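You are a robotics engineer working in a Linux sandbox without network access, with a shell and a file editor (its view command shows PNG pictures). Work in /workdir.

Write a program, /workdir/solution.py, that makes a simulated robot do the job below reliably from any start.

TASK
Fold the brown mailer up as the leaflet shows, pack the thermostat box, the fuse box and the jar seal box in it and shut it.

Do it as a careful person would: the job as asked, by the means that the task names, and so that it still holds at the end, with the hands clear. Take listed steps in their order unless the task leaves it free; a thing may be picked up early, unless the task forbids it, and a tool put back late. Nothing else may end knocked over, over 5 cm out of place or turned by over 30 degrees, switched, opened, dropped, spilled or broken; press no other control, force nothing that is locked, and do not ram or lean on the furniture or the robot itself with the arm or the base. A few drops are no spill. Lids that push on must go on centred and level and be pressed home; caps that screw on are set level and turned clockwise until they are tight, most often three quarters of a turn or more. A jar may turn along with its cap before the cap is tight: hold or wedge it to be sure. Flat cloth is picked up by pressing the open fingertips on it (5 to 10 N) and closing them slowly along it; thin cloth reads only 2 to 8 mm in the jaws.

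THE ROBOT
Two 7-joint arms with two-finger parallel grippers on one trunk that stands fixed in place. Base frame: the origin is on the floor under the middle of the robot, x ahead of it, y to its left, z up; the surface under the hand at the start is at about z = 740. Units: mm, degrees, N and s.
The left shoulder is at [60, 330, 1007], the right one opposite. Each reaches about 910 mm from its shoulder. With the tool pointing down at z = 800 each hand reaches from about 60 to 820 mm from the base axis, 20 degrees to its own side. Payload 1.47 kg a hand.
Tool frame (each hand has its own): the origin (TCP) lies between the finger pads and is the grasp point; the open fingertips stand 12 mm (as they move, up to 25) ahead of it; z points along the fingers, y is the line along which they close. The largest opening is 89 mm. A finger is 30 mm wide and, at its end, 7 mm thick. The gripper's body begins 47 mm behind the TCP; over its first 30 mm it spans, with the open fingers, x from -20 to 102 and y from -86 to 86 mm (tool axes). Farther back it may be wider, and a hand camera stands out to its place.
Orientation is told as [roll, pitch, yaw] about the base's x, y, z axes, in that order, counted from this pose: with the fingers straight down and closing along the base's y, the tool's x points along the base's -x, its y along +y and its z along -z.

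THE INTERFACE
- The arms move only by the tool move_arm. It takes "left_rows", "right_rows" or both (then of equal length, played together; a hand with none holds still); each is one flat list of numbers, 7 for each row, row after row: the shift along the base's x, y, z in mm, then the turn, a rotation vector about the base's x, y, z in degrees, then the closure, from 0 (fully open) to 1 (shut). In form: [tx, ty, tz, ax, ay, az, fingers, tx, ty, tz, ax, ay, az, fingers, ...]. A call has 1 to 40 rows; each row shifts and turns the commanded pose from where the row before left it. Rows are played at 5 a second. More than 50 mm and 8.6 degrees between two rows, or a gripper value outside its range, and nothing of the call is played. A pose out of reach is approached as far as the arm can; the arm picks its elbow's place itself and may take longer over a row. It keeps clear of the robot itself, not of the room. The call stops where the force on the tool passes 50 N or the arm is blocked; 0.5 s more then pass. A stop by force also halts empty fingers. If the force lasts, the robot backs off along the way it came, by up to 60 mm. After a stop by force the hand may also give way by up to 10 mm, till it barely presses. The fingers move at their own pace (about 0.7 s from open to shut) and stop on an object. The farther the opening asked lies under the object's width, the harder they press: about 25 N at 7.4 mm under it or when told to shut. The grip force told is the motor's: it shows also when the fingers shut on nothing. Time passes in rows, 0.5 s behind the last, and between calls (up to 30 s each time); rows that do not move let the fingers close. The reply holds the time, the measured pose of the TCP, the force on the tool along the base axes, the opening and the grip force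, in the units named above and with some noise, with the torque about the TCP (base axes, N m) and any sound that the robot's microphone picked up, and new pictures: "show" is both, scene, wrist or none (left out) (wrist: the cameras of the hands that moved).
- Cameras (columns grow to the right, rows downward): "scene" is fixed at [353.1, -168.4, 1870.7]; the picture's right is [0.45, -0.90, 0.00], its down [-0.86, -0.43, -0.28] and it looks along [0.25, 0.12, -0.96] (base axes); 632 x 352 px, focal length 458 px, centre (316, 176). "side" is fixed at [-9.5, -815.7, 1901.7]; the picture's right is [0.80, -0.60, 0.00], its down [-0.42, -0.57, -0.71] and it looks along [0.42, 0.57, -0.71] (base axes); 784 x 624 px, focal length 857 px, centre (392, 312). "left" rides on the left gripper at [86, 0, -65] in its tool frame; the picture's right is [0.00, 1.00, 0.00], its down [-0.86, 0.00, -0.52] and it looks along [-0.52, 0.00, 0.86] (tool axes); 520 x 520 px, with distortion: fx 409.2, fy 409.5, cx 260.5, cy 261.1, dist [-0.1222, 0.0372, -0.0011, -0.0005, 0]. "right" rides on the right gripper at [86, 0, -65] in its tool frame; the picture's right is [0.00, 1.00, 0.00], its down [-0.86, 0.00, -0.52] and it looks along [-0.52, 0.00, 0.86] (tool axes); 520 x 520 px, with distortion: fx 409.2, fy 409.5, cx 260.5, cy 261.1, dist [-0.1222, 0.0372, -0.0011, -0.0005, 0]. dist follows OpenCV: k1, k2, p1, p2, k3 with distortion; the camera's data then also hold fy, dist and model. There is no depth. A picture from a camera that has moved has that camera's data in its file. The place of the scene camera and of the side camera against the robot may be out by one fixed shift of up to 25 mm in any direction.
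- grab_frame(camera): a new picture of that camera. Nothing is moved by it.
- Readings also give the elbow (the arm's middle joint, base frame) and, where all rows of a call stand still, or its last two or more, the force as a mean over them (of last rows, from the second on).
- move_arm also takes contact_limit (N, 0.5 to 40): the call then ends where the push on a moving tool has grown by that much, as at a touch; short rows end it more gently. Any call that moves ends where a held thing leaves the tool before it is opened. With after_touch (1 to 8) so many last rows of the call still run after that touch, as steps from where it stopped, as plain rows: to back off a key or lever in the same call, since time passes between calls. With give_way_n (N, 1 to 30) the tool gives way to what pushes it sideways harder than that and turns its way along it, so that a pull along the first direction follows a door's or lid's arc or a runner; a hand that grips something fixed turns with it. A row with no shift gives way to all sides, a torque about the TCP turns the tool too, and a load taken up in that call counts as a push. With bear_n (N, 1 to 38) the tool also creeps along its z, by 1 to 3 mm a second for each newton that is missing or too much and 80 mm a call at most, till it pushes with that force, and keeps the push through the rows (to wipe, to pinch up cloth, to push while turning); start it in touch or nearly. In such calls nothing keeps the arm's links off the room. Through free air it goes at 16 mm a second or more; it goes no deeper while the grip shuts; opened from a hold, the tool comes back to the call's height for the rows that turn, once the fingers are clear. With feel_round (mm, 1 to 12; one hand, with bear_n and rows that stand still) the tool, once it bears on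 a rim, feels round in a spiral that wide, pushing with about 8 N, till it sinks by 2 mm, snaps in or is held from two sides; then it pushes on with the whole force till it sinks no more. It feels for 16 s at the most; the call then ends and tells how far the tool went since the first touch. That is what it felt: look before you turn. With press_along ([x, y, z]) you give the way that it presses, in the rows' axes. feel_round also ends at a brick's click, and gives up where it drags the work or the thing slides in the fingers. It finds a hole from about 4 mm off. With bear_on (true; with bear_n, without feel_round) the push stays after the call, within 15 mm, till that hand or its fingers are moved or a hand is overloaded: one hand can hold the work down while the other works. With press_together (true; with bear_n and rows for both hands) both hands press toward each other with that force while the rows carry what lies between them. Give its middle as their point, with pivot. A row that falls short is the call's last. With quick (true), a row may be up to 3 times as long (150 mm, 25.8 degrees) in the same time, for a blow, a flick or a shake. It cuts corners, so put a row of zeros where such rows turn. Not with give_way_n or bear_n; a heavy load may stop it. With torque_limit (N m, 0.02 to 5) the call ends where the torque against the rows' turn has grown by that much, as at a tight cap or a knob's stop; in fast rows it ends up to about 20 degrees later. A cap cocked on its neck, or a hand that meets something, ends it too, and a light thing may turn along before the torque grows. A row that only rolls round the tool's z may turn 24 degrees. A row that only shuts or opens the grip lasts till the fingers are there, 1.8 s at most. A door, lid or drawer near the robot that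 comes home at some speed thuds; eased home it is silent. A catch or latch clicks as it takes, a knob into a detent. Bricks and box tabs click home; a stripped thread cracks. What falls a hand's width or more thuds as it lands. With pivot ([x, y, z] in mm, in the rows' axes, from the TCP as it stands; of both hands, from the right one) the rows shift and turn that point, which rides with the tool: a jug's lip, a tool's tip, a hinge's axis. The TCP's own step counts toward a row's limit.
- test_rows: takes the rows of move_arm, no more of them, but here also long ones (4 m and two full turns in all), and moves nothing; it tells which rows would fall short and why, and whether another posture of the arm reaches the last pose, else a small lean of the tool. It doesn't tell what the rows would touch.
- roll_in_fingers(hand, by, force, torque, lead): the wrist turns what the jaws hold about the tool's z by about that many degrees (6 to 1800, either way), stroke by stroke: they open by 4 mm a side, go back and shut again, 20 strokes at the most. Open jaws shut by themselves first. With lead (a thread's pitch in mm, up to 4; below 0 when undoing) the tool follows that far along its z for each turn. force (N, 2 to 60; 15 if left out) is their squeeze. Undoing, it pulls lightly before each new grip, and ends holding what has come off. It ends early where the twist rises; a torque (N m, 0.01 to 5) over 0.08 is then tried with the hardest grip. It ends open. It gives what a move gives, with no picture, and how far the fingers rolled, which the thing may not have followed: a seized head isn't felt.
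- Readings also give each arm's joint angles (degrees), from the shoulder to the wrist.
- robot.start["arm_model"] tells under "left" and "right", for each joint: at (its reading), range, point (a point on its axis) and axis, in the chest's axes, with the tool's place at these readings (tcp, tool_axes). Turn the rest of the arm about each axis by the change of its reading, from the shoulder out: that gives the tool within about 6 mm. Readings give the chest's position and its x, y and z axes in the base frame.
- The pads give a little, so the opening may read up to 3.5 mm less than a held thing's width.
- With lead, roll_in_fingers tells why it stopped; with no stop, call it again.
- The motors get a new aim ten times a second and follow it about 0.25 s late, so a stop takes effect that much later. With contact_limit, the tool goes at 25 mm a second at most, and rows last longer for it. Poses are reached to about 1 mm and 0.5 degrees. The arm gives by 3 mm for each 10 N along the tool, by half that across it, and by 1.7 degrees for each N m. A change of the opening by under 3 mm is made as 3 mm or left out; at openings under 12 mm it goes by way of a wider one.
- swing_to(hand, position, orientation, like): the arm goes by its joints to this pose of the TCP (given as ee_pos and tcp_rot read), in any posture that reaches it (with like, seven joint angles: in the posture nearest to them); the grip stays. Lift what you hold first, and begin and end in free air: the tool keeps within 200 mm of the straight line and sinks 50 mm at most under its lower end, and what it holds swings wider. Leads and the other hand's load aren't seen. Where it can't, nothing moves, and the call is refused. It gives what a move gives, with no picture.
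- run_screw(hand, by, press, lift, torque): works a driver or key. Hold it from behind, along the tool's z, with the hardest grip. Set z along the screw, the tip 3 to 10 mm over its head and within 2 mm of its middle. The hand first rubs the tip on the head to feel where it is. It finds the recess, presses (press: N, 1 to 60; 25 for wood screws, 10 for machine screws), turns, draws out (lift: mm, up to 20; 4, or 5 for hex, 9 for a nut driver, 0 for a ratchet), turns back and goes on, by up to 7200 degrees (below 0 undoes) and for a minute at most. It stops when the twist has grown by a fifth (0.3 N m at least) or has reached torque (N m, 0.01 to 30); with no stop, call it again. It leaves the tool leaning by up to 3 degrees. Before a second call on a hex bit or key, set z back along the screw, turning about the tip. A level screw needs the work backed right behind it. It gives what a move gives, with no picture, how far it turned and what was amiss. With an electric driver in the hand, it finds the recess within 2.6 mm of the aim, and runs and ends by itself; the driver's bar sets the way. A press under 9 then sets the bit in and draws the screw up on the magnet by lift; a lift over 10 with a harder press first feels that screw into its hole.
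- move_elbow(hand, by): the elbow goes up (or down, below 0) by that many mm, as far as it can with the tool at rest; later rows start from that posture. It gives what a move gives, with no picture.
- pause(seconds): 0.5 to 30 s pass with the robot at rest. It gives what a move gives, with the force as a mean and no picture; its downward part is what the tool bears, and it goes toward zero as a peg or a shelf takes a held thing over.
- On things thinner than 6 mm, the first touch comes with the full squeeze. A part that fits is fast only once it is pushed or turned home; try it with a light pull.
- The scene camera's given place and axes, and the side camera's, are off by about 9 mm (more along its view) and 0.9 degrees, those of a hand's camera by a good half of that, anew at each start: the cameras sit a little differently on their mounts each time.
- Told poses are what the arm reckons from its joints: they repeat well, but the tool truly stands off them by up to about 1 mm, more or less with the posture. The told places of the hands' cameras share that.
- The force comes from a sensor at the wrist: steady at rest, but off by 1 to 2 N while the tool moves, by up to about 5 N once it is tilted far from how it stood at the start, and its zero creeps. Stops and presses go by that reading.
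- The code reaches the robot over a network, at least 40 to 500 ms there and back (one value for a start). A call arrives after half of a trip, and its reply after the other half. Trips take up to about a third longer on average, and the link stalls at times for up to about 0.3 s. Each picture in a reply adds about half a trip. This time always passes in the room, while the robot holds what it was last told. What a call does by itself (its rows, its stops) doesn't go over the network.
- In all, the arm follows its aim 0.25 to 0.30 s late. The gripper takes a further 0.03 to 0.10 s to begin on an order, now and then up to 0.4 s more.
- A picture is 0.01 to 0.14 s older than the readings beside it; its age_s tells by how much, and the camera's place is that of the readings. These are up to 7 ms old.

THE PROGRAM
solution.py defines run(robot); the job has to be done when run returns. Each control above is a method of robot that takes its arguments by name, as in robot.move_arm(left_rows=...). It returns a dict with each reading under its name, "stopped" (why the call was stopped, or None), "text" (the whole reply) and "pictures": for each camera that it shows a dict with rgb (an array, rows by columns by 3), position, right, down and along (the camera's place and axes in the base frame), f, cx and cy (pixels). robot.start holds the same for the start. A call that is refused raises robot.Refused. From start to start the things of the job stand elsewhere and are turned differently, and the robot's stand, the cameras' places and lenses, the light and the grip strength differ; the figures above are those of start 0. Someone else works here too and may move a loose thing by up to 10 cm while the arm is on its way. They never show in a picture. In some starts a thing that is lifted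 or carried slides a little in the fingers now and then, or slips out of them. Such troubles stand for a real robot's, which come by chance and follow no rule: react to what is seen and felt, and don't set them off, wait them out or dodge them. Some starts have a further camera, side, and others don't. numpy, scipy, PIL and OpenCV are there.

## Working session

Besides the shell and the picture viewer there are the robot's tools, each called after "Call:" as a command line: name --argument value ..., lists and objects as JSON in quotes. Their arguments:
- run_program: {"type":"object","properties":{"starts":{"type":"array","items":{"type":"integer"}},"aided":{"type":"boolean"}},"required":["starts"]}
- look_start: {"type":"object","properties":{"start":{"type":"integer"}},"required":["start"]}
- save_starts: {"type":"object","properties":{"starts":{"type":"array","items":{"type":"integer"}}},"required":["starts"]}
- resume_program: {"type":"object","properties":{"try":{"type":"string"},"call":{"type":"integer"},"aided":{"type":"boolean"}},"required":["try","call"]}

Start 0 reads:
time_s: 0.0
left_ee_pos: [433.2, 162.7, 1022.2]
left_tcp_rot: [0.0, 0.0, 0.0]
left_wrist_force: [0.0, 0.0, 0.0]
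left_moment: [0.0, 0.0, 0.0]
left_finger_gap: 88.9
left_grasp_force: 0.1
left_joint angles: [39.6, -13.7, -13.9, 121.8, -3.4, 71.6, -152.8]
left_elbow: [51.9, 352.0, 1304.1]
right_ee_pos: [320.5, -633.9, 1030.6]
right_tcp_rot: [0.0, 0.0, 0.1]
right_wrist_force: [0.0, 0.0, 0.0]
right_moment: [0.0, 0.0, 0.0]
right_finger_gap: 88.9
right_grasp_force: 0.1
right_joint angles: [-57.3, -15.3, 7.0, 122.2, 1.9, 73.0, 128.9]
right_elbow: [50.9, -304.0, 1302.8]
chest position: [0.0, 0.1, 1007.2]
chest axes: [[1.0, 0.0004, 0.0], [-0.0004, 1.0, 0.0], [0.0, 0.0, 1.0]]
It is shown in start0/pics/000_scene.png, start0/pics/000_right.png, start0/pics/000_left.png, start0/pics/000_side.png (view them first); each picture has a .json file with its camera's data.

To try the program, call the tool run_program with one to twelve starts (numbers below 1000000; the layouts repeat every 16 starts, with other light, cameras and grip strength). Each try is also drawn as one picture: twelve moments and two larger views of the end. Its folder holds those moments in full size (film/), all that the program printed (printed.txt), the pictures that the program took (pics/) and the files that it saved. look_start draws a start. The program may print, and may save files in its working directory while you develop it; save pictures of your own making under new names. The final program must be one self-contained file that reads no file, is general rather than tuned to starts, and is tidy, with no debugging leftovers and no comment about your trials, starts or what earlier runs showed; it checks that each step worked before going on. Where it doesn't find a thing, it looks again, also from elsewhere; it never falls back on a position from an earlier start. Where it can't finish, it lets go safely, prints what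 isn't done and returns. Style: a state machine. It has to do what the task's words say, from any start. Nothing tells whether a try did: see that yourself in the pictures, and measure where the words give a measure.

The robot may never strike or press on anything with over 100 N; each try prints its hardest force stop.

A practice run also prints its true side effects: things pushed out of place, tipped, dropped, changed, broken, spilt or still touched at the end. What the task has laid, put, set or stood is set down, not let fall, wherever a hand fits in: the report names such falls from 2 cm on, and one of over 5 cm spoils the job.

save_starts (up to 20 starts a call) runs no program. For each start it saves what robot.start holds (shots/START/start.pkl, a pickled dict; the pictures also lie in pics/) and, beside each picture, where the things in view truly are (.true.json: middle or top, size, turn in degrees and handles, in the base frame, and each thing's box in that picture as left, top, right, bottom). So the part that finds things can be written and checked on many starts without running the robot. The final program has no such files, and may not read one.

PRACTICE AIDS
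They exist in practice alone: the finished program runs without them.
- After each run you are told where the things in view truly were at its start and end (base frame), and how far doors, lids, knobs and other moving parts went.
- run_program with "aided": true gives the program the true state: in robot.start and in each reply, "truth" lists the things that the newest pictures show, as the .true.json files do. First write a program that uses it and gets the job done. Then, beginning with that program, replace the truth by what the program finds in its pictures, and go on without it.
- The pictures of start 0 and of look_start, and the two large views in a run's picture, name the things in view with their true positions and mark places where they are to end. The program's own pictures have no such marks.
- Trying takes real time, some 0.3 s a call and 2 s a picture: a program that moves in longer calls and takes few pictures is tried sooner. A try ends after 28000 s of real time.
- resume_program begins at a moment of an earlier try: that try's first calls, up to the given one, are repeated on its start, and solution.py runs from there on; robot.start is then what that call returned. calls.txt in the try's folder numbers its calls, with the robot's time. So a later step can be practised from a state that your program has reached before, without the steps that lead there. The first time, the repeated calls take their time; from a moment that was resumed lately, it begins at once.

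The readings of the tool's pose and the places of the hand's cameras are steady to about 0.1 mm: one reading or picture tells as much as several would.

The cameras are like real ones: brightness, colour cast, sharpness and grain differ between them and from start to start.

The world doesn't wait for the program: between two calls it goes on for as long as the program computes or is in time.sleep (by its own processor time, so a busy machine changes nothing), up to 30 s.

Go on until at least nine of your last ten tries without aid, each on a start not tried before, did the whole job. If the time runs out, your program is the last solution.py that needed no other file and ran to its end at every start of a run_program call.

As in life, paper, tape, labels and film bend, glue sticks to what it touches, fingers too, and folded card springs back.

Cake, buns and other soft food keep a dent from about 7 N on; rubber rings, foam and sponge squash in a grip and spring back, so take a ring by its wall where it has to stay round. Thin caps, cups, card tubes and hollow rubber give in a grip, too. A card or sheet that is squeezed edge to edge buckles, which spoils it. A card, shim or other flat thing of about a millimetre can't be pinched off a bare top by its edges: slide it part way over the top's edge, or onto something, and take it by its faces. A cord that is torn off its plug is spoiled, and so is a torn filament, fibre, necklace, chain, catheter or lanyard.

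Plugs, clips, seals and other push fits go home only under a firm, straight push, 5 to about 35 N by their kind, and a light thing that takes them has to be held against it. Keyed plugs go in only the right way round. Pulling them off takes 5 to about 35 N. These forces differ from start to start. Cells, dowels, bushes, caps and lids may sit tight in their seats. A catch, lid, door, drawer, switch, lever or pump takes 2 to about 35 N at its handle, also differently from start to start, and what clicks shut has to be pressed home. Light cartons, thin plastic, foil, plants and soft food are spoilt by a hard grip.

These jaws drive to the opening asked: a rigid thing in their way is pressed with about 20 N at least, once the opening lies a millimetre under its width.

```bash
cd /workdir; ls -laR . | head -50; cat start0/pics/*.json; nproc; free -g; python3 -c "import numpy, scipy, cv2, PIL; print(numpy.__version__, scipy.__version__, cv2.__version__, PIL.__version__)"; pip list 2>/dev/null
```

```text
.:
total 16
drwxr-xr-x  4 agent agent 4096 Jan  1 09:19 .
drwxr-xr-x 22 root  root  4096 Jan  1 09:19 ..
drwxr-xr-x  2 agent agent 4096 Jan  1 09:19 pics
drwxr-xr-x  3 agent agent 4096 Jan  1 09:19 start0

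./pics:
total 8
drwxr-xr-x 2 agent agent 4096 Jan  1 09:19 .
drwxr-xr-x 4 agent agent 4096 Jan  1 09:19 ..

./start0:
total 12
drwxr-xr-x 3 agent agent 4096 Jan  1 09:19 .
drwxr-xr-x 4 agent agent 4096 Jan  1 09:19 ..
drwxr-xr-x 2 agent agent 4096 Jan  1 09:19 pics

./start0/pics:
total 1780
drwxr-xr-x 2 agent agent   4096 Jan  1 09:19 .
drwxr-xr-x 3 agent agent   4096 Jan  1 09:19 ..
-rw-r--r-- 1 agent agent    273 Jan  1  1970 000_left.json
-rw-r--r-- 1 agent agent 394021 Jan  1  1970 000_left.png
-rw-r--r-- 1 agent agent    272 Jan  1  1970 000_right.json
-rw-r--r-- 1 agent agent 326851 Jan  1  1970 000_right.png
-rw-r--r-- 1 agent agent    196 Jan  1  1970 000_scene.json
-rw-r--r-- 1 agent agent 382530 Jan  1  1970 000_scene.png
-rw-r--r-- 1 agent agent    196 Jan  1  1970 000_side.json
-rw-r--r-- 1 agent agent 685184 Jan  1  1970 000_side.png
{"position": [347.5, 163.2, 1086.4], "right": [-0.0017, 1.0, 0.0013], "down": [0.8561, 0.0008, 0.5168], "along": [0.5168, 0.0019, -0.8561], "f": 409.2, "cx": 260.5, "cy": 261.1, "fy": 409.5, "dist": [-0.1222, 0.0372, -0.0011, -0.0005, 0], "model": "radial", "age_s": 0.023}{"position": [234.7, -632.4, 1095.4], "right": [-0.0022, 1.0, 0.0005], "down": [0.8566, 0.0015, 0.516], "along": [0.516, 0.0016, -0.8566], "f": 409.2, "cx": 260.5, "cy": 261.1, "fy": 409.5, "dist": [-0.1222, 0.0372, -0.0011, -0.0005, 0], "model": "radial", "age_s": 0.028}{"position": [353.1, -168.4, 1870.7], "right": [0.4455, -0.8953, 0.0], "down": [-0.8599, -0.4279, -0.2784], "along": [0.2492, 0.124, -0.9605], "f": 458.1, "cx": 316.0, "cy": 176.0, "age_s": 0.042}{"position": [-9.5, -815.7, 1901.7], "right": [0.8015, -0.5979, 0.0], "down": [-0.4224, -0.5662, -0.7078], "along": [0.4232, 0.5674, -0.7064], "f": 857.2, "cx": 392.0, "cy": 312.0, "age_s": 0.045}2
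               total        used        free      shared  buff/cache   available
Mem:               3           0           3           0           0           3
Swap:              0           0           0
2.3.5 1.16.1 4.12.0 12.3.0
```

View /workdir/start0/pics/000_scene.png

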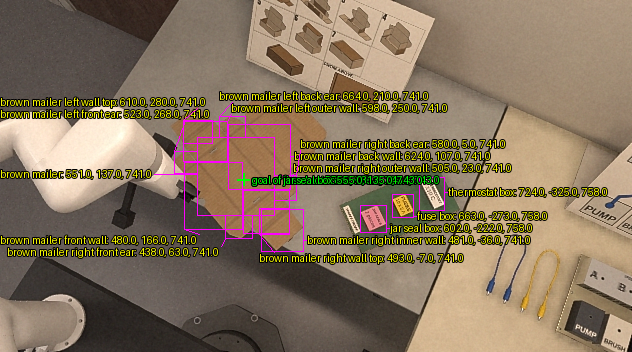

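View /workdir/start0/pics/000_side.png

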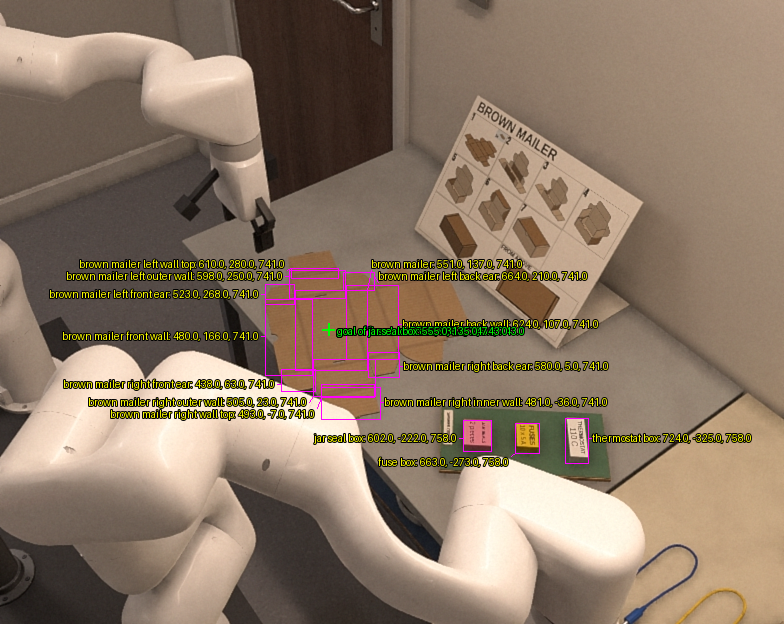

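View /workdir/start0/pics/000_left.png

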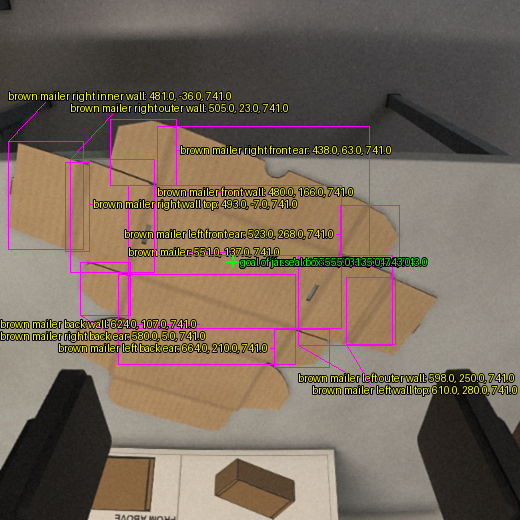

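View /workdir/start0/pics/000_right.png

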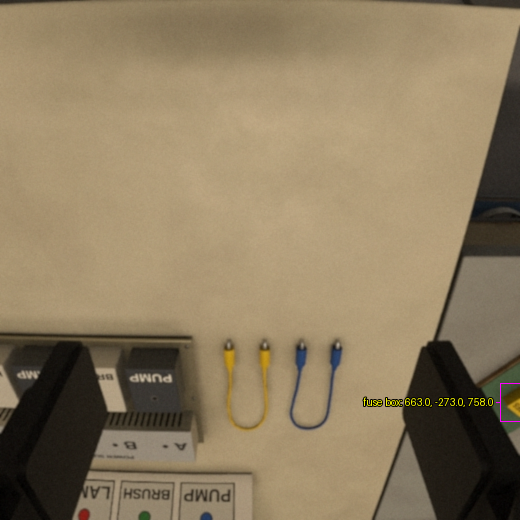

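Call:
save_starts --starts '[0,1,2,3,4,5,6,7,8,9,10,11,12,13,14,15]'

```text
shots/0: start.pkl, pics/000_scene.true.json, pics/000_right.true.json, pics/000_left.true.json, pics/000_side.true.json
shots/1: start.pkl, pics/000_scene.true.json, pics/000_right.true.json, pics/000_left.true.json, pics/000_side.true.json
shots/2: start.pkl, pics/000_scene.true.json, pics/000_right.true.json, pics/000_left.true.json, pics/000_side.true.json
shots/3: start.pkl, pics/000_scene.true.json, pics/000_right.true.json, pics/000_left.true.json, pics/000_side.true.json
shots/4: start.pkl, pics/000_scene.true.json, pics/000_right.true.json, pics/000_left.true.json, pics/000_side.true.json
shots/5: start.pkl, pics/000_scene.true.json, pics/000_right.true.json, pics/000_left.true.json, pics/000_side.true.json
shots/6: start.pkl, pics/000_scene.true.json, pics/000_right.true.json, pics/000_left.true.json, pics/000_side.true.json
shots/7: start.pkl, pics/000_scene.true.json, pics/000_right.true.json, pics/000_left.true.json, pics/000_side.true.json
shots/8: start.pkl, pics/000_scene.true.json, pics/000_right.true.json, pics/000_left.true.json, pics/000_side.true.json
shots/9: start.pkl, pics/000_scene.true.json, pics/000_right.true.json, pics/000_left.true.json, pics/000_side.true.json
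shots/10: start.pkl, pics/000_scene.true.json, pics/000_right.true.json, pics/000_left.true.json, pics/000_side.true.json
shots/11: start.pkl, pics/000_scene.true.json, pics/000_right.true.json, pics/000_left.true.json, pics/000_side.true.json
shots/12: start.pkl, pics/000_scene.true.json, pics/000_right.true.json, pics/000_left.true.json, pics/000_side.true.json
shots/13: start.pkl, pics/000_scene.true.json, pics/000_right.true.json, pics/000_left.true.json, pics/000_side.true.json
shots/14: start.pkl, pics/000_scene.true.json, pics/000_right.true.json, pics/000_left.true.json, pics/000_side.true.json
shots/15: start.pkl, pics/000_scene.true.json, pics/000_right.true.json, pics/000_left.true.json, pics/000_side.true.json
```

```bash
cd /workdir; ls shots/0 shots/0/pics; cat shots/0/pics/000_scene.true.json; echo; python3 -c "
import pickle
s=pickle.load(open('shots/0/start.pkl','rb'))
for k,v in s.items():
    if k=='pictures':
        for c,p in v.items(): print(c,{a:(b if a!='rgb' else b.shape) for a,b in p.items()})
    else: print(k,':',v)
"
```

```text
shots/0:
pics
start.pkl

shots/0/pics:
000_left.json
000_left.png
000_left.true.json
000_right.json
000_right.png
000_right.true.json
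000_scene.json
000_scene.png
000_scene.true.json
000_side.json
000_side.png
000_side.true.json
{"time_s": 0.0, "things": [{"name": "brown mailer", "centre": [551.0, 137.0, 741.0], "size": [186.0, 98.0, 3.0], "yaw": -112.0, "tilt": 0, "foot_top_z": [740.0, 743.0], "box": [197, 137, 274, 215]}, {"name": "thermostat box", "centre": [724.0, -325.0, 758.0], "size": [76.0, 28.0, 17.0], "yaw": -130.0, "tilt": 0, "foot_top_z": [750.0, 767.0], "box": [419, 177, 444, 210]}, {"name": "brown mailer inside", "top": [555.0, 135.0, 743.0], "size": [142.0, 71.0], "yaw": -112.0}, {"name": "fuse box", "centre": [663.0, -273.0, 758.0], "size": [46.0, 34.0, 16.0], "yaw": -130.0, "tilt": 0, "foot_top_z": [750.0, 766.0], "box": [392, 194, 413, 217]}, {"name": "jar seal box", "centre": [602.0, -222.0, 758.0], "size": [50.0, 44.0, 16.0], "yaw": -130.0, "tilt": 0, "foot_top_z": [750.0, 766.0], "box": [360, 205, 386, 232]}, {"name": "brown mailer front wall", "centre": [480.0, 166.0, 741.0], "moves": "turns", "axis": [0.38, 0.93, 0.0], "pivot": [506.0, 155.0, 741.0], "now": 0.0, "shut_open": [90.0, 0.0], "box": [184, 162, 242, 229]}, {"name": "brown mailer right front ear", "centre": [438.0, 63.0, 741.0], "handles": [[436.0, 47.0, 741.0]], "moves": "turns", "axis": [-0.93, 0.38, 0.0], "pivot": [444.0, 83.0, 741.0], "now": -0.0, "shut_open": [90.0, 0.0], "box": [225, 215, 252, 238]}, {"name": "brown mailer left front ear", "centre": [523.0, 268.0, 741.0], "handles": [[532.0, 282.0, 741.0]], "moves": "turns", "axis": [0.93, -0.38, 0.0], "pivot": [513.0, 250.0, 741.0], "now": -0.0, "shut_open": [90.0, 0.0], "box": [174, 151, 197, 173]}, {"name": "brown mailer right outer wall", "centre": [505.0, 23.0, 741.0], "moves": "turns", "axis": [-0.93, 0.38, 0.0], "pivot": [516.0, 50.0, 741.0], "now": -0.0, "shut_open":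 [90.0, 0.0], "box": [243, 190, 289, 233]}, {"name": "brown mailer right wall top", "centre": [493.0, -7.0, 741.0], "moves": "turns", "axis": [-0.93, 0.38, 0.0], "pivot": [494.0, -3.0, 741.0], "now": -0.0, "shut_open": [90.0, 0.0], "box": [259, 208, 289, 234]}, {"name": "brown mailer left outer wall", "centre": [598.0, 250.0, 741.0], "moves": "turns", "axis": [0.93, -0.38, 0.0], "pivot": [587.0, 223.0, 741.0], "now": -0.0, "shut_open": [90.0, 0.0], "box": [183, 121, 227, 161]}, {"name": "brown mailer back wall", "centre": [624.0, 107.0, 741.0], "moves": "turns", "axis": [-0.38, -0.93, 0.0], "pivot": [597.0, 118.0, 741.0], "now": -0.0, "shut_open": [90.0, 0.0], "box": [228, 124, 290, 189]}, {"name": "brown mailer right inner wall", "centre": [481.0, -36.0, 741.0], "handles": [[473.0, -55.0, 741.0]], "moves": "turns", "axis": [-0.93, 0.38, 0.0], "pivot": [491.0, -10.0, 741.0], "now": -0.0, "shut_open": [90.0, 0.0], "box": [261, 209, 303, 251]}, {"name": "brown mailer left wall top", "centre": [610.0, 280.0, 741.0], "moves": "turns", "axis": [0.93, -0.38, 0.0], "pivot": [609.0, 277.0, 741.0], "now": -0.0, "shut_open": [90.0, 0.0], "box": [183, 120, 212, 143]}, {"name": "brown mailer right back ear", "centre": [580.0, 5.0, 741.0], "handles": [[571.0, -8.0, 741.0]], "moves": "turns", "axis": [-0.93, 0.38, 0.0], "pivot": [590.0, 23.0, 741.0], "now": 0.0, "shut_open": [90.0, 0.0], "box": [274, 175, 296, 200]}, {"name": "brown mailer left back ear", "centre": [664.0, 210.0, 741.0], "handles": [[667.0, 226.0, 741.0]], "moves": "turns", "axis": [0.93, -0.38, 0.0], "pivot": [658.0, 190.0, 741.0], "now": 0.0, "shut_open": [90.0, 0.0], "box": [219, 116, 245, 137]}]}
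stopped : None
text : time_s: 0.0
left_ee_pos: [433.2, 162.7, 1022.2]
left_tcp_rot: [0.0, 0.0, 0.0]
left_wrist_force: [0.0, 0.0, 0.0]
left_moment: [0.0, 0.0, 0.0]
left_finger_gap: 88.9
left_grasp_force: 0.1
left_joint angles: [39.6, -13.7, -13.9, 121.8, -3.4, 71.6, -152.8]
left_elbow: [51.9, 352.0, 1304.1]
right_ee_pos: [320.5, -633.9, 1030.6]
right_tcp_rot: [0.0, 0.0, 0.1]
right_wrist_force: [0.0, 0.0, 0.0]
right_moment: [0.0, 0.0, 0.0]
right_finger_gap: 88.9
right_grasp_force: 0.1
right_joint angles: [-57.3, -15.3, 7.0, 122.2, 1.9, 73.0, 128.9]
right_elbow: [50.9, -304.0, 1302.8]
chest position: [0.0, 0.1, 1007.2]
chest axes: [[1.0, 0.0004, 0.0], [-0.0004, 1.0, 0.0], [0.0, 0.0, 1.0]]
time_s : 0.0
left_ee_pos : [433.2, 162.7, 1022.2]
left_tcp_rot : [0.0, 0.0, 0.0]
left_wrist_force : [0.0, 0.0, 0.0]
left_moment : [0.0, 0.0, 0.0]
left_finger_gap : 88.9
left_grasp_force : 0.1
left_joint angles : [39.6, -13.7, -13.9, 121.8, -3.4, 71.6, -152.8]
left_elbow : [51.9, 352.0, 1304.1]
right_ee_pos : [320.5, -633.9, 1030.6]
right_tcp_rot : [0.0, 0.0, 0.1]
right_wrist_force : [0.0, 0.0, 0.0]
right_moment : [0.0, 0.0, 0.0]
right_finger_gap : 88.9
right_grasp_force : 0.1
right_joint angles : [-57.3, -15.3, 7.0, 122.2, 1.9, 73.0, 128.9]
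right_elbow : [50.9, -304.0, 1302.8]
chest position : [0.0, 0.1, 1007.2]
chest axes : [[1.0, 0.0004, 0.0], [-0.0004, 1.0, 0.0], [0.0, 0.0, 1.0]]
scene {'position': array([ 353.1, -168.4, 1870.7]), 'right': array([ 0.4455, -0.8953,  0.    ]), 'down': array([-0.8599, -0.4279, -0.2784]), 'along': array([ 0.2492,  0.124 , -0.9605]), 'f': 458.1, 'cx': 316.0, 'cy': 176.0, 'age_s': 0.042, 'rgb': (352, 632, 3)}
right {'position': array([ 234.7, -632.4, 1095.4]), 'right': array([-2.2e-03,  1.0e+00,  5.0e-04]), 'down': array([0.8566, 0.0015, 0.516 ]), 'along': array([ 0.516 ,  0.0016, -0.8566]), 'f': 409.2, 'cx': 260.5, 'cy': 261.1, 'fy': 409.5, 'dist': array([-0.1222,  0.0372, -0.0011, -0.0005,  0.    ]), 'model': 'radial', 'age_s': 0.028, 'rgb': (520, 520, 3)}
left {'position': array([ 347.5,  163.2, 1086.4]), 'right': array([-0.0017,  1.    ,  0.0013]), 'down': array([8.561e-01, 8.000e-04, 5.168e-01]), 'along': array([ 0.5168,  0.0019, -0.8561]), 'f': 409.2, 'cx': 260.5, 'cy': 261.1, 'fy': 409.5, 'dist': array([-0.1222,  0.0372, -0.0011, -0.0005,  0.    ]), 'model': 'radial', 'age_s': 0.023, 'rgb': (520, 520, 3)}
side {'position': array([  -9.5, -815.7, 1901.7]), 'right': array([ 0.8015, -0.5979,  0.    ]), 'down': array([-0.4224, -0.5662, -0.7078]), 'along': array([ 0.4232,  0.5674, -0.7064]), 'f': 857.2, 'cx': 392.0, 'cy': 312.0, 'age_s': 0.045, 'rgb': (624, 784, 3)}
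arm_model : {'left': {'at': [39.55, -13.72, -13.87, 121.78, -3.44, 71.56, -152.84], 'range': [[-175.0, 175.0], [-116.0, 118.0], [-175.0, 175.0], [-3.0, 181.0], [-175.0, 175.0], [-95.0, 178.0], [-175.0, 175.0]], 'point': [[60.0, 330.0, 0.0], [60.0, 330.0, 0.0], [6.4, 374.3, 284.6], [52.6, 352.4, 296.7], [365.6, 197.1, 261.9], [365.6, 197.1, 261.9], [433.3, 162.4, 165.0]], 'axis': [[0.0, 0.0, -1.0], [0.6368, 0.771, 0.0], [0.1829, -0.151, -0.9715], [0.4386, 0.8969, -0.0569], [-0.8443, 0.4329, 0.3159], [0.4563, 0.8898, 0.0001], [-0.0004, 0.0001, 1.0]], 'slides': [False, False, False, False, False, False, False], 'tcp': [433.4, 162.4, 15.2], 'tool_axes': [[-1.0, -0.0002, -0.0004], [-0.0002, 1.0, -0.0001], [0.0004, -0.0001, -1.0]]}, 'right': {'at': [-57.32, -15.3, 7.04, 122.19, 1.88, 73.01, 128.9], 'range': [[-175.0, 175.0], [-116.0, 118.0], [-175.0, 175.0], [-3.0, 181.0], [-175.0, 175.0], [-95.0, 178.0], [-175.0, 175.0]], 'point': [[60.0, -330.0, 0.0], [60.0, -330.0, 0.0], [18.2, -264.9, 282.6], [50.8, -303.7, 296.4], [272.8, -574.6, 270.4], [272.8, -574.6, 270.4], [320.5, -633.8, 173.4]], 'axis': [[0.0, 0.0, 1.0], [0.8417, 0.5399, 0.0], [-0.1425, 0.2222, 0.9645], [0.7715, 0.6354, -0.0324], [0.6007, -0.7442, -0.2921], [0.7779, 0.6283, -0.0011], [-0.0008, -0.0008, -1.0]], 'slides': [False, False, False, False, False, False, False], 'tcp': [320.4, -633.9, 23.6], 'tool_axes': [[-1.0, -0.0006, 0.0008], [-0.0006, 1.0, -0.0008], [-0.0008, -0.0008, -1.0]]}}
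```

```bash
cd /workdir; mkdir -p v; python3 -c "
import pickle, numpy as np, cv2
ims=[]
for i in range(16):
    s=pickle.load(open(f'shots/{i}/start.pkl','rb'))
    print(i,{c:p['rgb'].shape for c,p in s['pictures'].items()}, s['left_ee_pos'], s['right_ee_pos'], s['left_tcp_rot'], s['right_tcp_rot'], s['chest position'])
    im=s['pictures']['scene']['rgb']
    im=cv2.resize(im,(632,352)).copy()
    cv2.putText(im,str(i),(5,25),0,0.9,(255,255,0),2)
    ims.append(im)
for k in range(2):
    rows=[np.hstack(ims[8*k+2*j:8*k+2*j+2]) for j in range(4)]
    cv2.imwrite(f'v/scenes{k}.png',np.vstack(rows)[:,:,::-1])
"
```

```text
0 {'scene': (352, 632, 3), 'right': (520, 520, 3), 'left': (520, 520, 3), 'side': (624, 784, 3)} [433.2, 162.7, 1022.2] [320.5, -633.9, 1030.6] [0.0, 0.0, 0.0] [0.0, 0.0, 0.1] [0.0, 0.1, 1007.2]
1 {'scene': (352, 632, 3), 'right': (520, 520, 3), 'left': (520, 520, 3), 'side': (624, 784, 3)} [415.1, 204.9, 1071.8] [445.4, -673.7, 1023.7] [0.0, 0.0, 0.1] [0.0, -0.1, 0.0] [0.0, -0.0, 1007.2]
2 {'scene': (352, 632, 3), 'right': (520, 520, 3), 'left': (520, 520, 3), 'side': (624, 784, 3)} [459.0, 239.6, 973.8] [420.5, -193.6, 1039.7] [-0.1, 0.0, 0.1] [0.1, -0.1, 0.0] [0.1, 0.2, 1007.0]
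3 {'scene': (352, 632, 3), 'right': (520, 520, 3), 'left': (520, 520, 3), 'side': (624, 784, 3)} [427.0, 179.0, 1033.9] [426.1, -181.9, 1073.2] [0.0, 0.0, 0.0] [0.0, -0.1, 0.0] [0.1, 0.1, 1006.9]
4 {'scene': (352, 632, 3), 'right': (520, 520, 3), 'left': (520, 520, 3), 'side': (624, 784, 3)} [398.4, 236.1, 1077.0] [436.8, -153.6, 1004.0] [0.0, 0.0, 0.1] [0.0, 0.0, 0.0] [-0.0, 0.1, 1007.2]
5 {'scene': (352, 632, 3), 'right': (520, 520, 3), 'left': (520, 520, 3), 'side': (624, 784, 3)} [440.1, 142.4, 992.4] [545.6, -217.2, 979.0] [0.0, 0.0, 0.0] [0.0, 0.0, 0.0] [0.1, 0.0, 1007.0]
6 {'scene': (352, 632, 3), 'right': (520, 520, 3), 'left': (520, 520, 3), 'side': (624, 784, 3)} [405.1, 223.8, 1038.7] [432.4, -165.5, 1023.6] [0.0, 0.0, 0.0] [0.0, 0.0, 0.0] [0.0, 0.1, 1006.9]
7 {'scene': (352, 632, 3), 'right': (520, 520, 3), 'left': (520, 520, 3), 'side': (624, 784, 3)} [446.3, 121.7, 1051.5] [423.9, -185.4, 1081.5] [0.0, 0.0, 0.0] [-0.1, -0.1, 0.1] [-0.0, -0.1, 1007.0]
8 {'scene': (352, 632, 3), 'right': (520, 520, 3), 'left': (520, 520, 3), 'side': (624, 784, 3)} [423.1, 187.5, 1056.6] [461.5, -654.0, 1001.9] [0.0, 0.0, 0.1] [0.1, 0.1, 0.1] [-0.1, 0.2, 1007.0]
9 {'scene': (352, 632, 3), 'right': (520, 520, 3), 'left': (520, 520, 3), 'side': (624, 784, 3)} [409.3, 216.6, 1066.6] [446.4, -123.3, 1008.1] [0.0, 0.0, 0.0] [0.0, -0.1, 0.0] [-0.0, 0.1, 1006.9]
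10 {'scene': (352, 632, 3), 'right': (520, 520, 3), 'left': (520, 520, 3), 'side': (624, 784, 3)} [436.7, 153.4, 992.1] [412.8, -209.2, 1058.2] [0.2, 0.0, -0.1] [-0.1, 0.0, 0.0] [0.0, -0.1, 1007.1]
11 {'scene': (352, 632, 3), 'right': (520, 520, 3), 'left': (520, 520, 3), 'side': (624, 784, 3)} [430.5, 240.4, 1021.4] [384.5, -73.0, 1062.1] [0.0, 0.0, 0.0] [-0.3, 0.0, 0.5] [-0.1, -0.0, 1007.1]
12 {'scene': (352, 632, 3), 'right': (520, 520, 3), 'left': (520, 520, 3), 'side': (624, 784, 3)} [454.7, 85.5, 1043.2] [416.3, -258.5, 1055.0] [0.0, 0.0, 0.0] [0.0, 0.0, 0.0] [-0.0, 0.1, 1007.1]
13 {'scene': (352, 632, 3), 'right': (520, 520, 3), 'left': (520, 520, 3), 'side': (624, 784, 3)} [484.4, 224.2, 994.3] [459.9, -656.5, 1019.2] [0.0, 0.0, 0.1] [0.0, 0.0, 0.0] [0.1, -0.1, 1007.0]
14 {'scene': (352, 632, 3), 'right': (520, 520, 3), 'left': (520, 520, 3), 'side': (624, 784, 3)} [403.9, 225.7, 1042.0] [448.1, -670.3, 1022.3] [0.0, 0.0, 0.0] [0.1, 0.0, 0.0] [0.1, 0.1, 1006.9]
15 {'scene': (352, 632, 3), 'right': (520, 520, 3), 'left': (520, 520, 3), 'side': (624, 784, 3)} [433.8, 160.9, 1072.1] [473.1, -318.0, 986.4] [0.0, 0.0, 0.0] [0.0, 0.0, 0.0] [-0.1, -0.0, 1006.9]
```

View /workdir/v/scenes0.png

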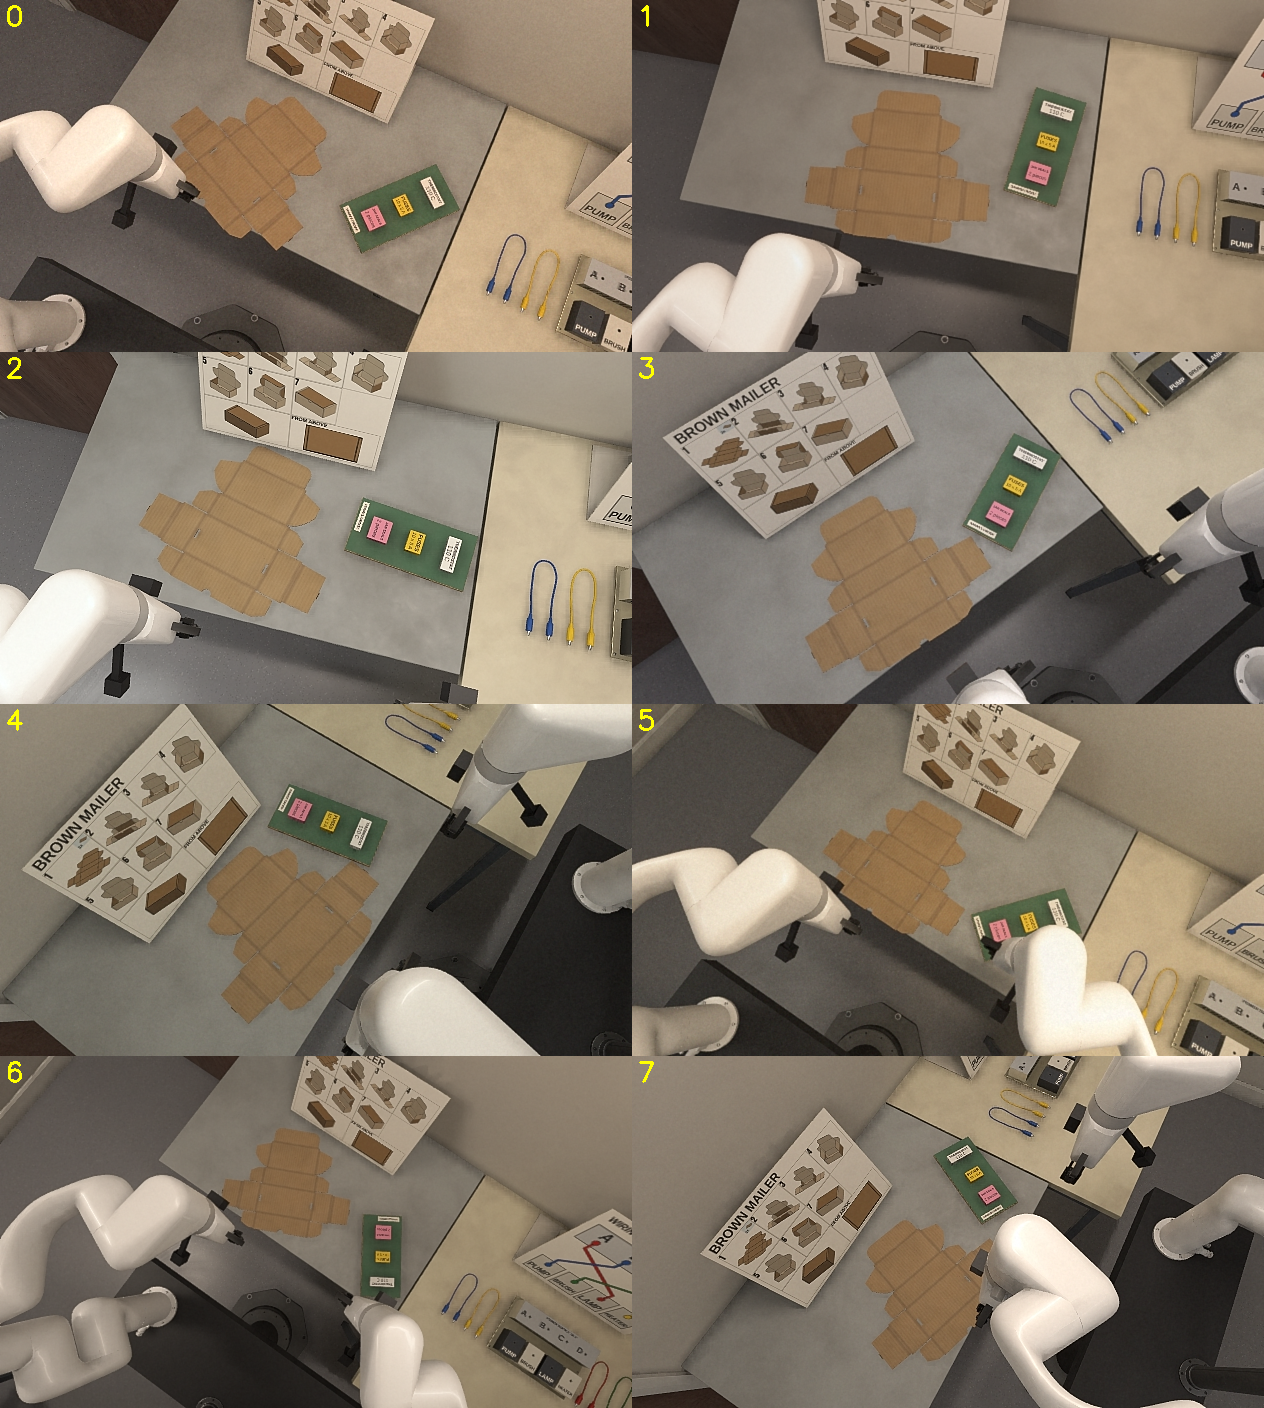

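View /workdir/v/scenes1.png

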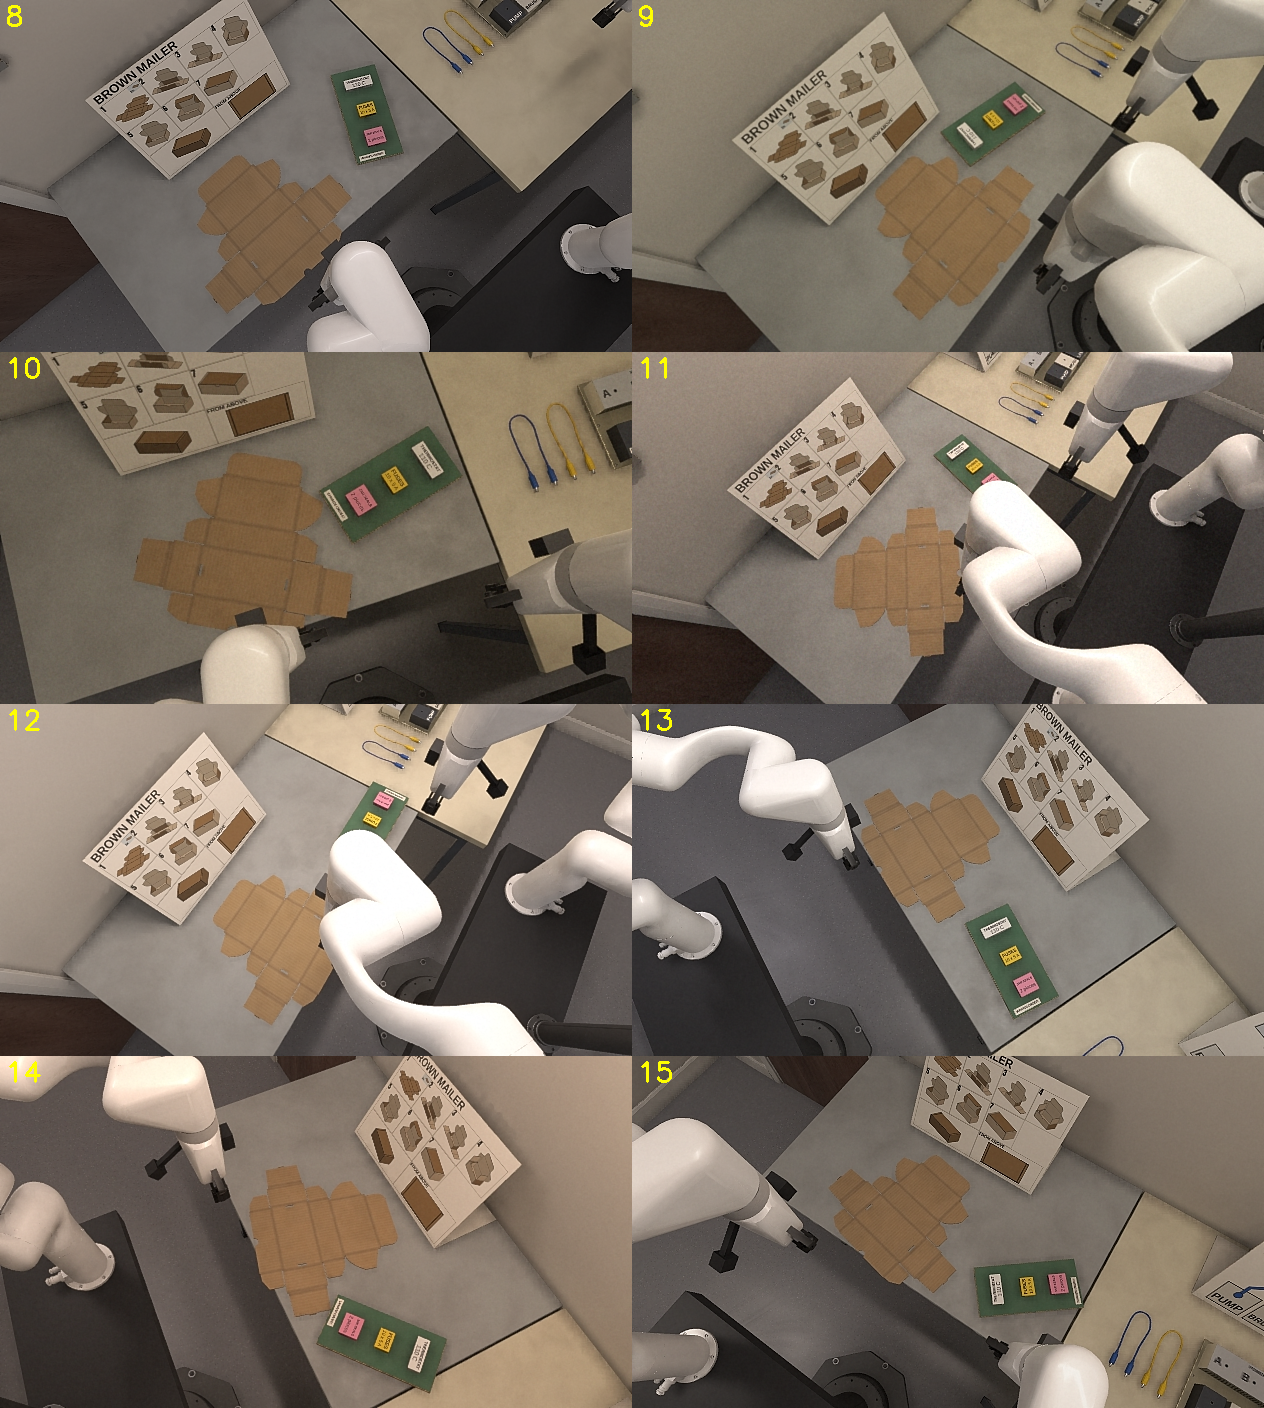

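```bash
cd /workdir; python3 -c "
import json,glob,numpy as np
for i in range(16):
    T={}
    for f in glob.glob(f'shots/{i}/pics/*.true.json'):
        for t in json.load(open(f))['things']: T[t['name']]=t
    m=T['brown mailer']
    print(i,m['centre'],m['size'],m['yaw'],T.get('brown mailer inside'))
    for n in ['thermostat box','fuse box','jar seal box']:
        if n in T: print('    ',n,T[n]['centre'],T[n]['size'],T[n]['yaw'],T[n]['foot_top_z'])
    if i==0: names=set()
    names|=set(T)
print(sorted(names))
"
```

```text
0 [551.0, 137.0, 741.0] [186.0, 98.0, 3.0] -112.0 {'name': 'brown mailer inside', 'top': [555.0, 135.0, 743.0], 'size': [142.0, 71.0], 'yaw': -112.0}
     thermostat box [724.0, -325.0, 758.0] [76.0, 28.0, 17.0] -130.0 [750.0, 767.0]
     fuse box [663.0, -273.0, 758.0] [46.0, 34.0, 16.0] -130.0 [750.0, 766.0]
     jar seal box [602.0, -222.0, 758.0] [50.0, 44.0, 16.0] -130.0 [750.0, 766.0]
1 [603.0, 178.0, 741.0] [186.0, 98.0, 3.0] -85.0 {'name': 'brown mailer inside', 'top': [607.0, 178.0, 743.0], 'size': [142.0, 71.0], 'yaw': -85.0}
     thermostat box [866.0, -160.0, 758.0] [76.0, 28.0, 17.0] -98.0 [750.0, 767.0]
     fuse box [787.0, -149.0, 758.0] [46.0, 34.0, 16.0] -98.0 [750.0, 766.0]
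     jar seal box [708.0, -138.0, 758.0] [50.0, 44.0, 16.0] -98.0 [750.0, 766.0]
2 [636.0, 218.0, 741.0] [186.0, 98.0, 3.0] -104.0 {'name': 'brown mailer inside', 'top': [640.0, 217.0, 743.0], 'size': [142.0, 71.0], 'yaw': -104.0}
     thermostat box [735.0, -251.0, 758.0] [76.0, 28.0, 17.0] 173.0 [750.0, 767.0]
     fuse box [745.0, -171.0, 758.0] [46.0, 34.0, 16.0] 173.0 [750.0, 766.0]
     jar seal box [754.0, -92.0, 758.0] [50.0, 44.0, 16.0] 173.0 [750.0, 766.0]
3 [650.0, 200.0, 741.0] [186.0, 98.0, 3.0] -94.0 {'name': 'brown mailer inside', 'top': [654.0, 199.0, 743.0], 'size': [142.0, 71.0], 'yaw': -94.0}
     thermostat box [742.0, -243.0, 758.0] [76.0, 28.0, 17.0] -155.0 [750.0, 767.0]
     fuse box [708.0, -170.0, 758.0] [46.0, 34.0, 16.0] -155.0 [750.0, 766.0]
     jar seal box [674.0, -98.0, 758.0] [50.0, 44.0, 16.0] -155.0 [750.0, 766.0]
4 [573.0, 161.0, 741.0] [186.0, 98.0, 3.0] -99.0 {'name': 'brown mailer inside', 'top': [577.0, 160.0, 743.0], 'size': [142.0, 71.0], 'yaw': -99.0}
     thermostat box [598.0, -121.0, 758.0] [76.0, 28.0, 17.0] 101.0 [750.0, 767.0]
     fuse box [677.0, -105.0, 758.0] [46.0, 34.0, 16.0] 101.0 [750.0, 766.0]
     jar seal box [755.0, -89.0, 758.0] [50.0, 44.0, 16.0] 101.0 [750.0, 766.0]
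5 [600.0, 157.0, 741.0] [186.0, 98.0, 3.0] -92.0 {'name': 'brown mailer inside', 'top': [604.0, 157.0, 743.0], 'size': [142.0, 71.0], 'yaw': -92.0}
     thermostat box [747.0, -275.0, 758.0] [76.0, 28.0, 17.0] -133.0 [750.0, 767.0]
     fuse box [688.0, -221.0, 758.0] [46.0, 34.0, 16.0] -133.0 [750.0, 766.0]
     jar seal box [629.0, -167.0, 758.0] [50.0, 44.0, 16.0] -133.0 [750.0, 766.0]
6 [574.0, 190.0, 741.0] [186.0, 98.0, 3.0] -65.0 {'name': 'brown mailer inside', 'top': [577.0, 191.0, 743.0], 'size': [142.0, 71.0], 'yaw': -65.0}
     thermostat box [534.0, -219.0, 758.0] [76.0, 28.0, 17.0] 122.0 [750.0, 767.0]
     fuse box [602.0, -176.0, 758.0] [46.0, 34.0, 16.0] 122.0 [750.0, 766.0]
     jar seal box [670.0, -134.0, 758.0] [50.0, 44.0, 16.0] 122.0 [750.0, 766.0]
7 [547.0, 150.0, 741.0] [186.0, 98.0, 3.0] -108.0 {'name': 'brown mailer inside', 'top': [551.0, 149.0, 743.0], 'size': [142.0, 71.0], 'yaw': -108.0}
     thermostat box [725.0, -253.0, 758.0] [76.0, 28.0, 17.0] -118.0 [750.0, 767.0]
     fuse box [654.0, -216.0, 758.0] [46.0, 34.0, 16.0] -118.0 [750.0, 766.0]
     jar seal box [584.0, -178.0, 758.0] [50.0, 44.0, 16.0] -118.0 [750.0, 766.0]
8 [583.0, 247.0, 741.0] [186.0, 98.0, 3.0] -88.0 {'name': 'brown mailer inside', 'top': [587.0, 248.0, 743.0], 'size': [142.0, 71.0], 'yaw': -88.0}
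     thermostat box [773.0, -192.0, 758.0] [76.0, 28.0, 17.0] -116.0 [750.0, 767.0]
     fuse box [701.0, -157.0, 758.0] [46.0, 34.0, 16.0] -116.0 [750.0, 766.0]
     jar seal box [629.0, -122.0, 758.0] [50.0, 44.0, 16.0] -116.0 [750.0, 766.0]
9 [571.0, 224.0, 741.0] [186.0, 98.0, 3.0] -92.0 {'name': 'brown mailer inside', 'top': [575.0, 224.0, 743.0], 'size': [142.0, 71.0], 'yaw': -92.0}
     thermostat box [732.0, 11.0, 758.0] [76.0, 28.0, 17.0] -13.0 [750.0, 767.0]
     fuse box [714.0, -67.0, 758.0] [46.0, 34.0, 16.0] -13.0 [750.0, 766.0]
     jar seal box [696.0, -145.0, 758.0] [50.0, 44.0, 16.0] -13.0 [750.0, 766.0]
10 [573.0, 187.0, 741.0] [186.0, 98.0, 3.0] -118.0 {'name': 'brown mailer inside', 'top': [577.0, 185.0, 743.0], 'size': [142.0, 71.0], 'yaw': -118.0}
     thermostat box [686.0, -239.0, 758.0] [76.0, 28.0, 17.0] -166.0 [750.0, 767.0]
     fuse box [667.0, -162.0, 758.0] [46.0, 34.0, 16.0] -166.0 [750.0, 766.0]
     jar seal box [647.0, -84.0, 758.0] [50.0, 44.0, 16.0] -166.0 [750.0, 766.0]
11 [570.0, 276.0, 741.0] [186.0, 98.0, 3.0] -52.0 {'name': 'brown mailer inside', 'top': [573.0, 279.0, 743.0], 'size': [142.0, 71.0], 'yaw': -52.0}
     thermostat box [720.0, -125.0, 758.0] [76.0, 28.0, 17.0] -104.0 [750.0, 767.0]
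     fuse box [643.0, -105.0, 758.0] [46.0, 34.0, 16.0] -104.0 [750.0, 766.0]
     jar seal box [565.0, -86.0, 758.0] [50.0, 44.0, 16.0] -104.0 [750.0, 766.0]
12 [536.0, 133.0, 741.0] [186.0, 98.0, 3.0] -89.0 {'name': 'brown mailer inside', 'top': [540.0, 133.0, 743.0], 'size': [142.0, 71.0], 'yaw': -89.0}
     thermostat box [552.0, -220.0, 758.0] [76.0, 28.0, 17.0] 2.0 [750.0, 767.0]
     fuse box [554.0, -299.0, 758.0] [46.0, 34.0, 16.0] 2.0 [750.0, 766.0]
     jar seal box [556.0, -379.0, 758.0] [50.0, 44.0, 16.0] 2.0 [750.0, 766.0]
13 [655.0, 239.0, 741.0] [186.0, 98.0, 3.0] -91.0 {'name': 'brown mailer inside', 'top': [659.0, 239.0, 743.0], 'size': [142.0, 71.0], 'yaw': -91.0}
     thermostat box [724.0, -70.0, 758.0] [76.0, 28.0, 17.0] -7.0 [750.0, 767.0]
     fuse box [715.0, -150.0, 758.0] [46.0, 34.0, 16.0] -7.0 [750.0, 766.0]
     jar seal box [706.0, -229.0, 758.0] [50.0, 44.0, 16.0] -7.0 [750.0, 766.0]
14 [555.0, 188.0, 741.0] [186.0, 98.0, 3.0] -104.0 {'name': 'brown mailer inside', 'top': [559.0, 187.0, 743.0], 'size': [142.0, 71.0], 'yaw': -104.0}
     thermostat box [668.0, -215.0, 758.0] [76.0, 28.0, 17.0] -140.0 [750.0, 767.0]
     fuse box [617.0, -154.0, 758.0] [46.0, 34.0, 16.0] -140.0 [750.0, 766.0]
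     jar seal box [565.0, -93.0, 758.0] [50.0, 44.0, 16.0] -140.0 [750.0, 766.0]
15 [599.0, 123.0, 741.0] [186.0, 98.0, 3.0] -101.0 {'name': 'brown mailer inside', 'top': [603.0, 122.0, 743.0], 'size': [142.0, 71.0], 'yaw': -101.0}
     thermostat box [612.0, -210.0, 758.0] [76.0, 28.0, 17.0] 39.0 [750.0, 767.0]
     fuse box [662.0, -273.0, 758.0] [46.0, 34.0, 16.0] 39.0 [750.0, 766.0]
     jar seal box [713.0, -335.0, 758.0] [50.0, 44.0, 16.0] 39.0 [750.0, 766.0]
['blue plug', 'brown mailer', 'brown mailer back wall', 'brown mailer front wall', 'brown mailer inside', 'brown mailer left back ear', 'brown mailer left front ear', 'brown mailer left inner wall', 'brown mailer left outer wall', 'brown mailer left wall top', 'brown mailer right back ear', 'brown mailer right front ear', 'brown mailer right inner wall', 'brown mailer right lid wing', 'brown mailer right outer wall', 'brown mailer right wall top', 'fuse box', 'jar seal box', 'machine base', 'red plug', 'spares order board', 'thermostat box', 'yellow plug']
```

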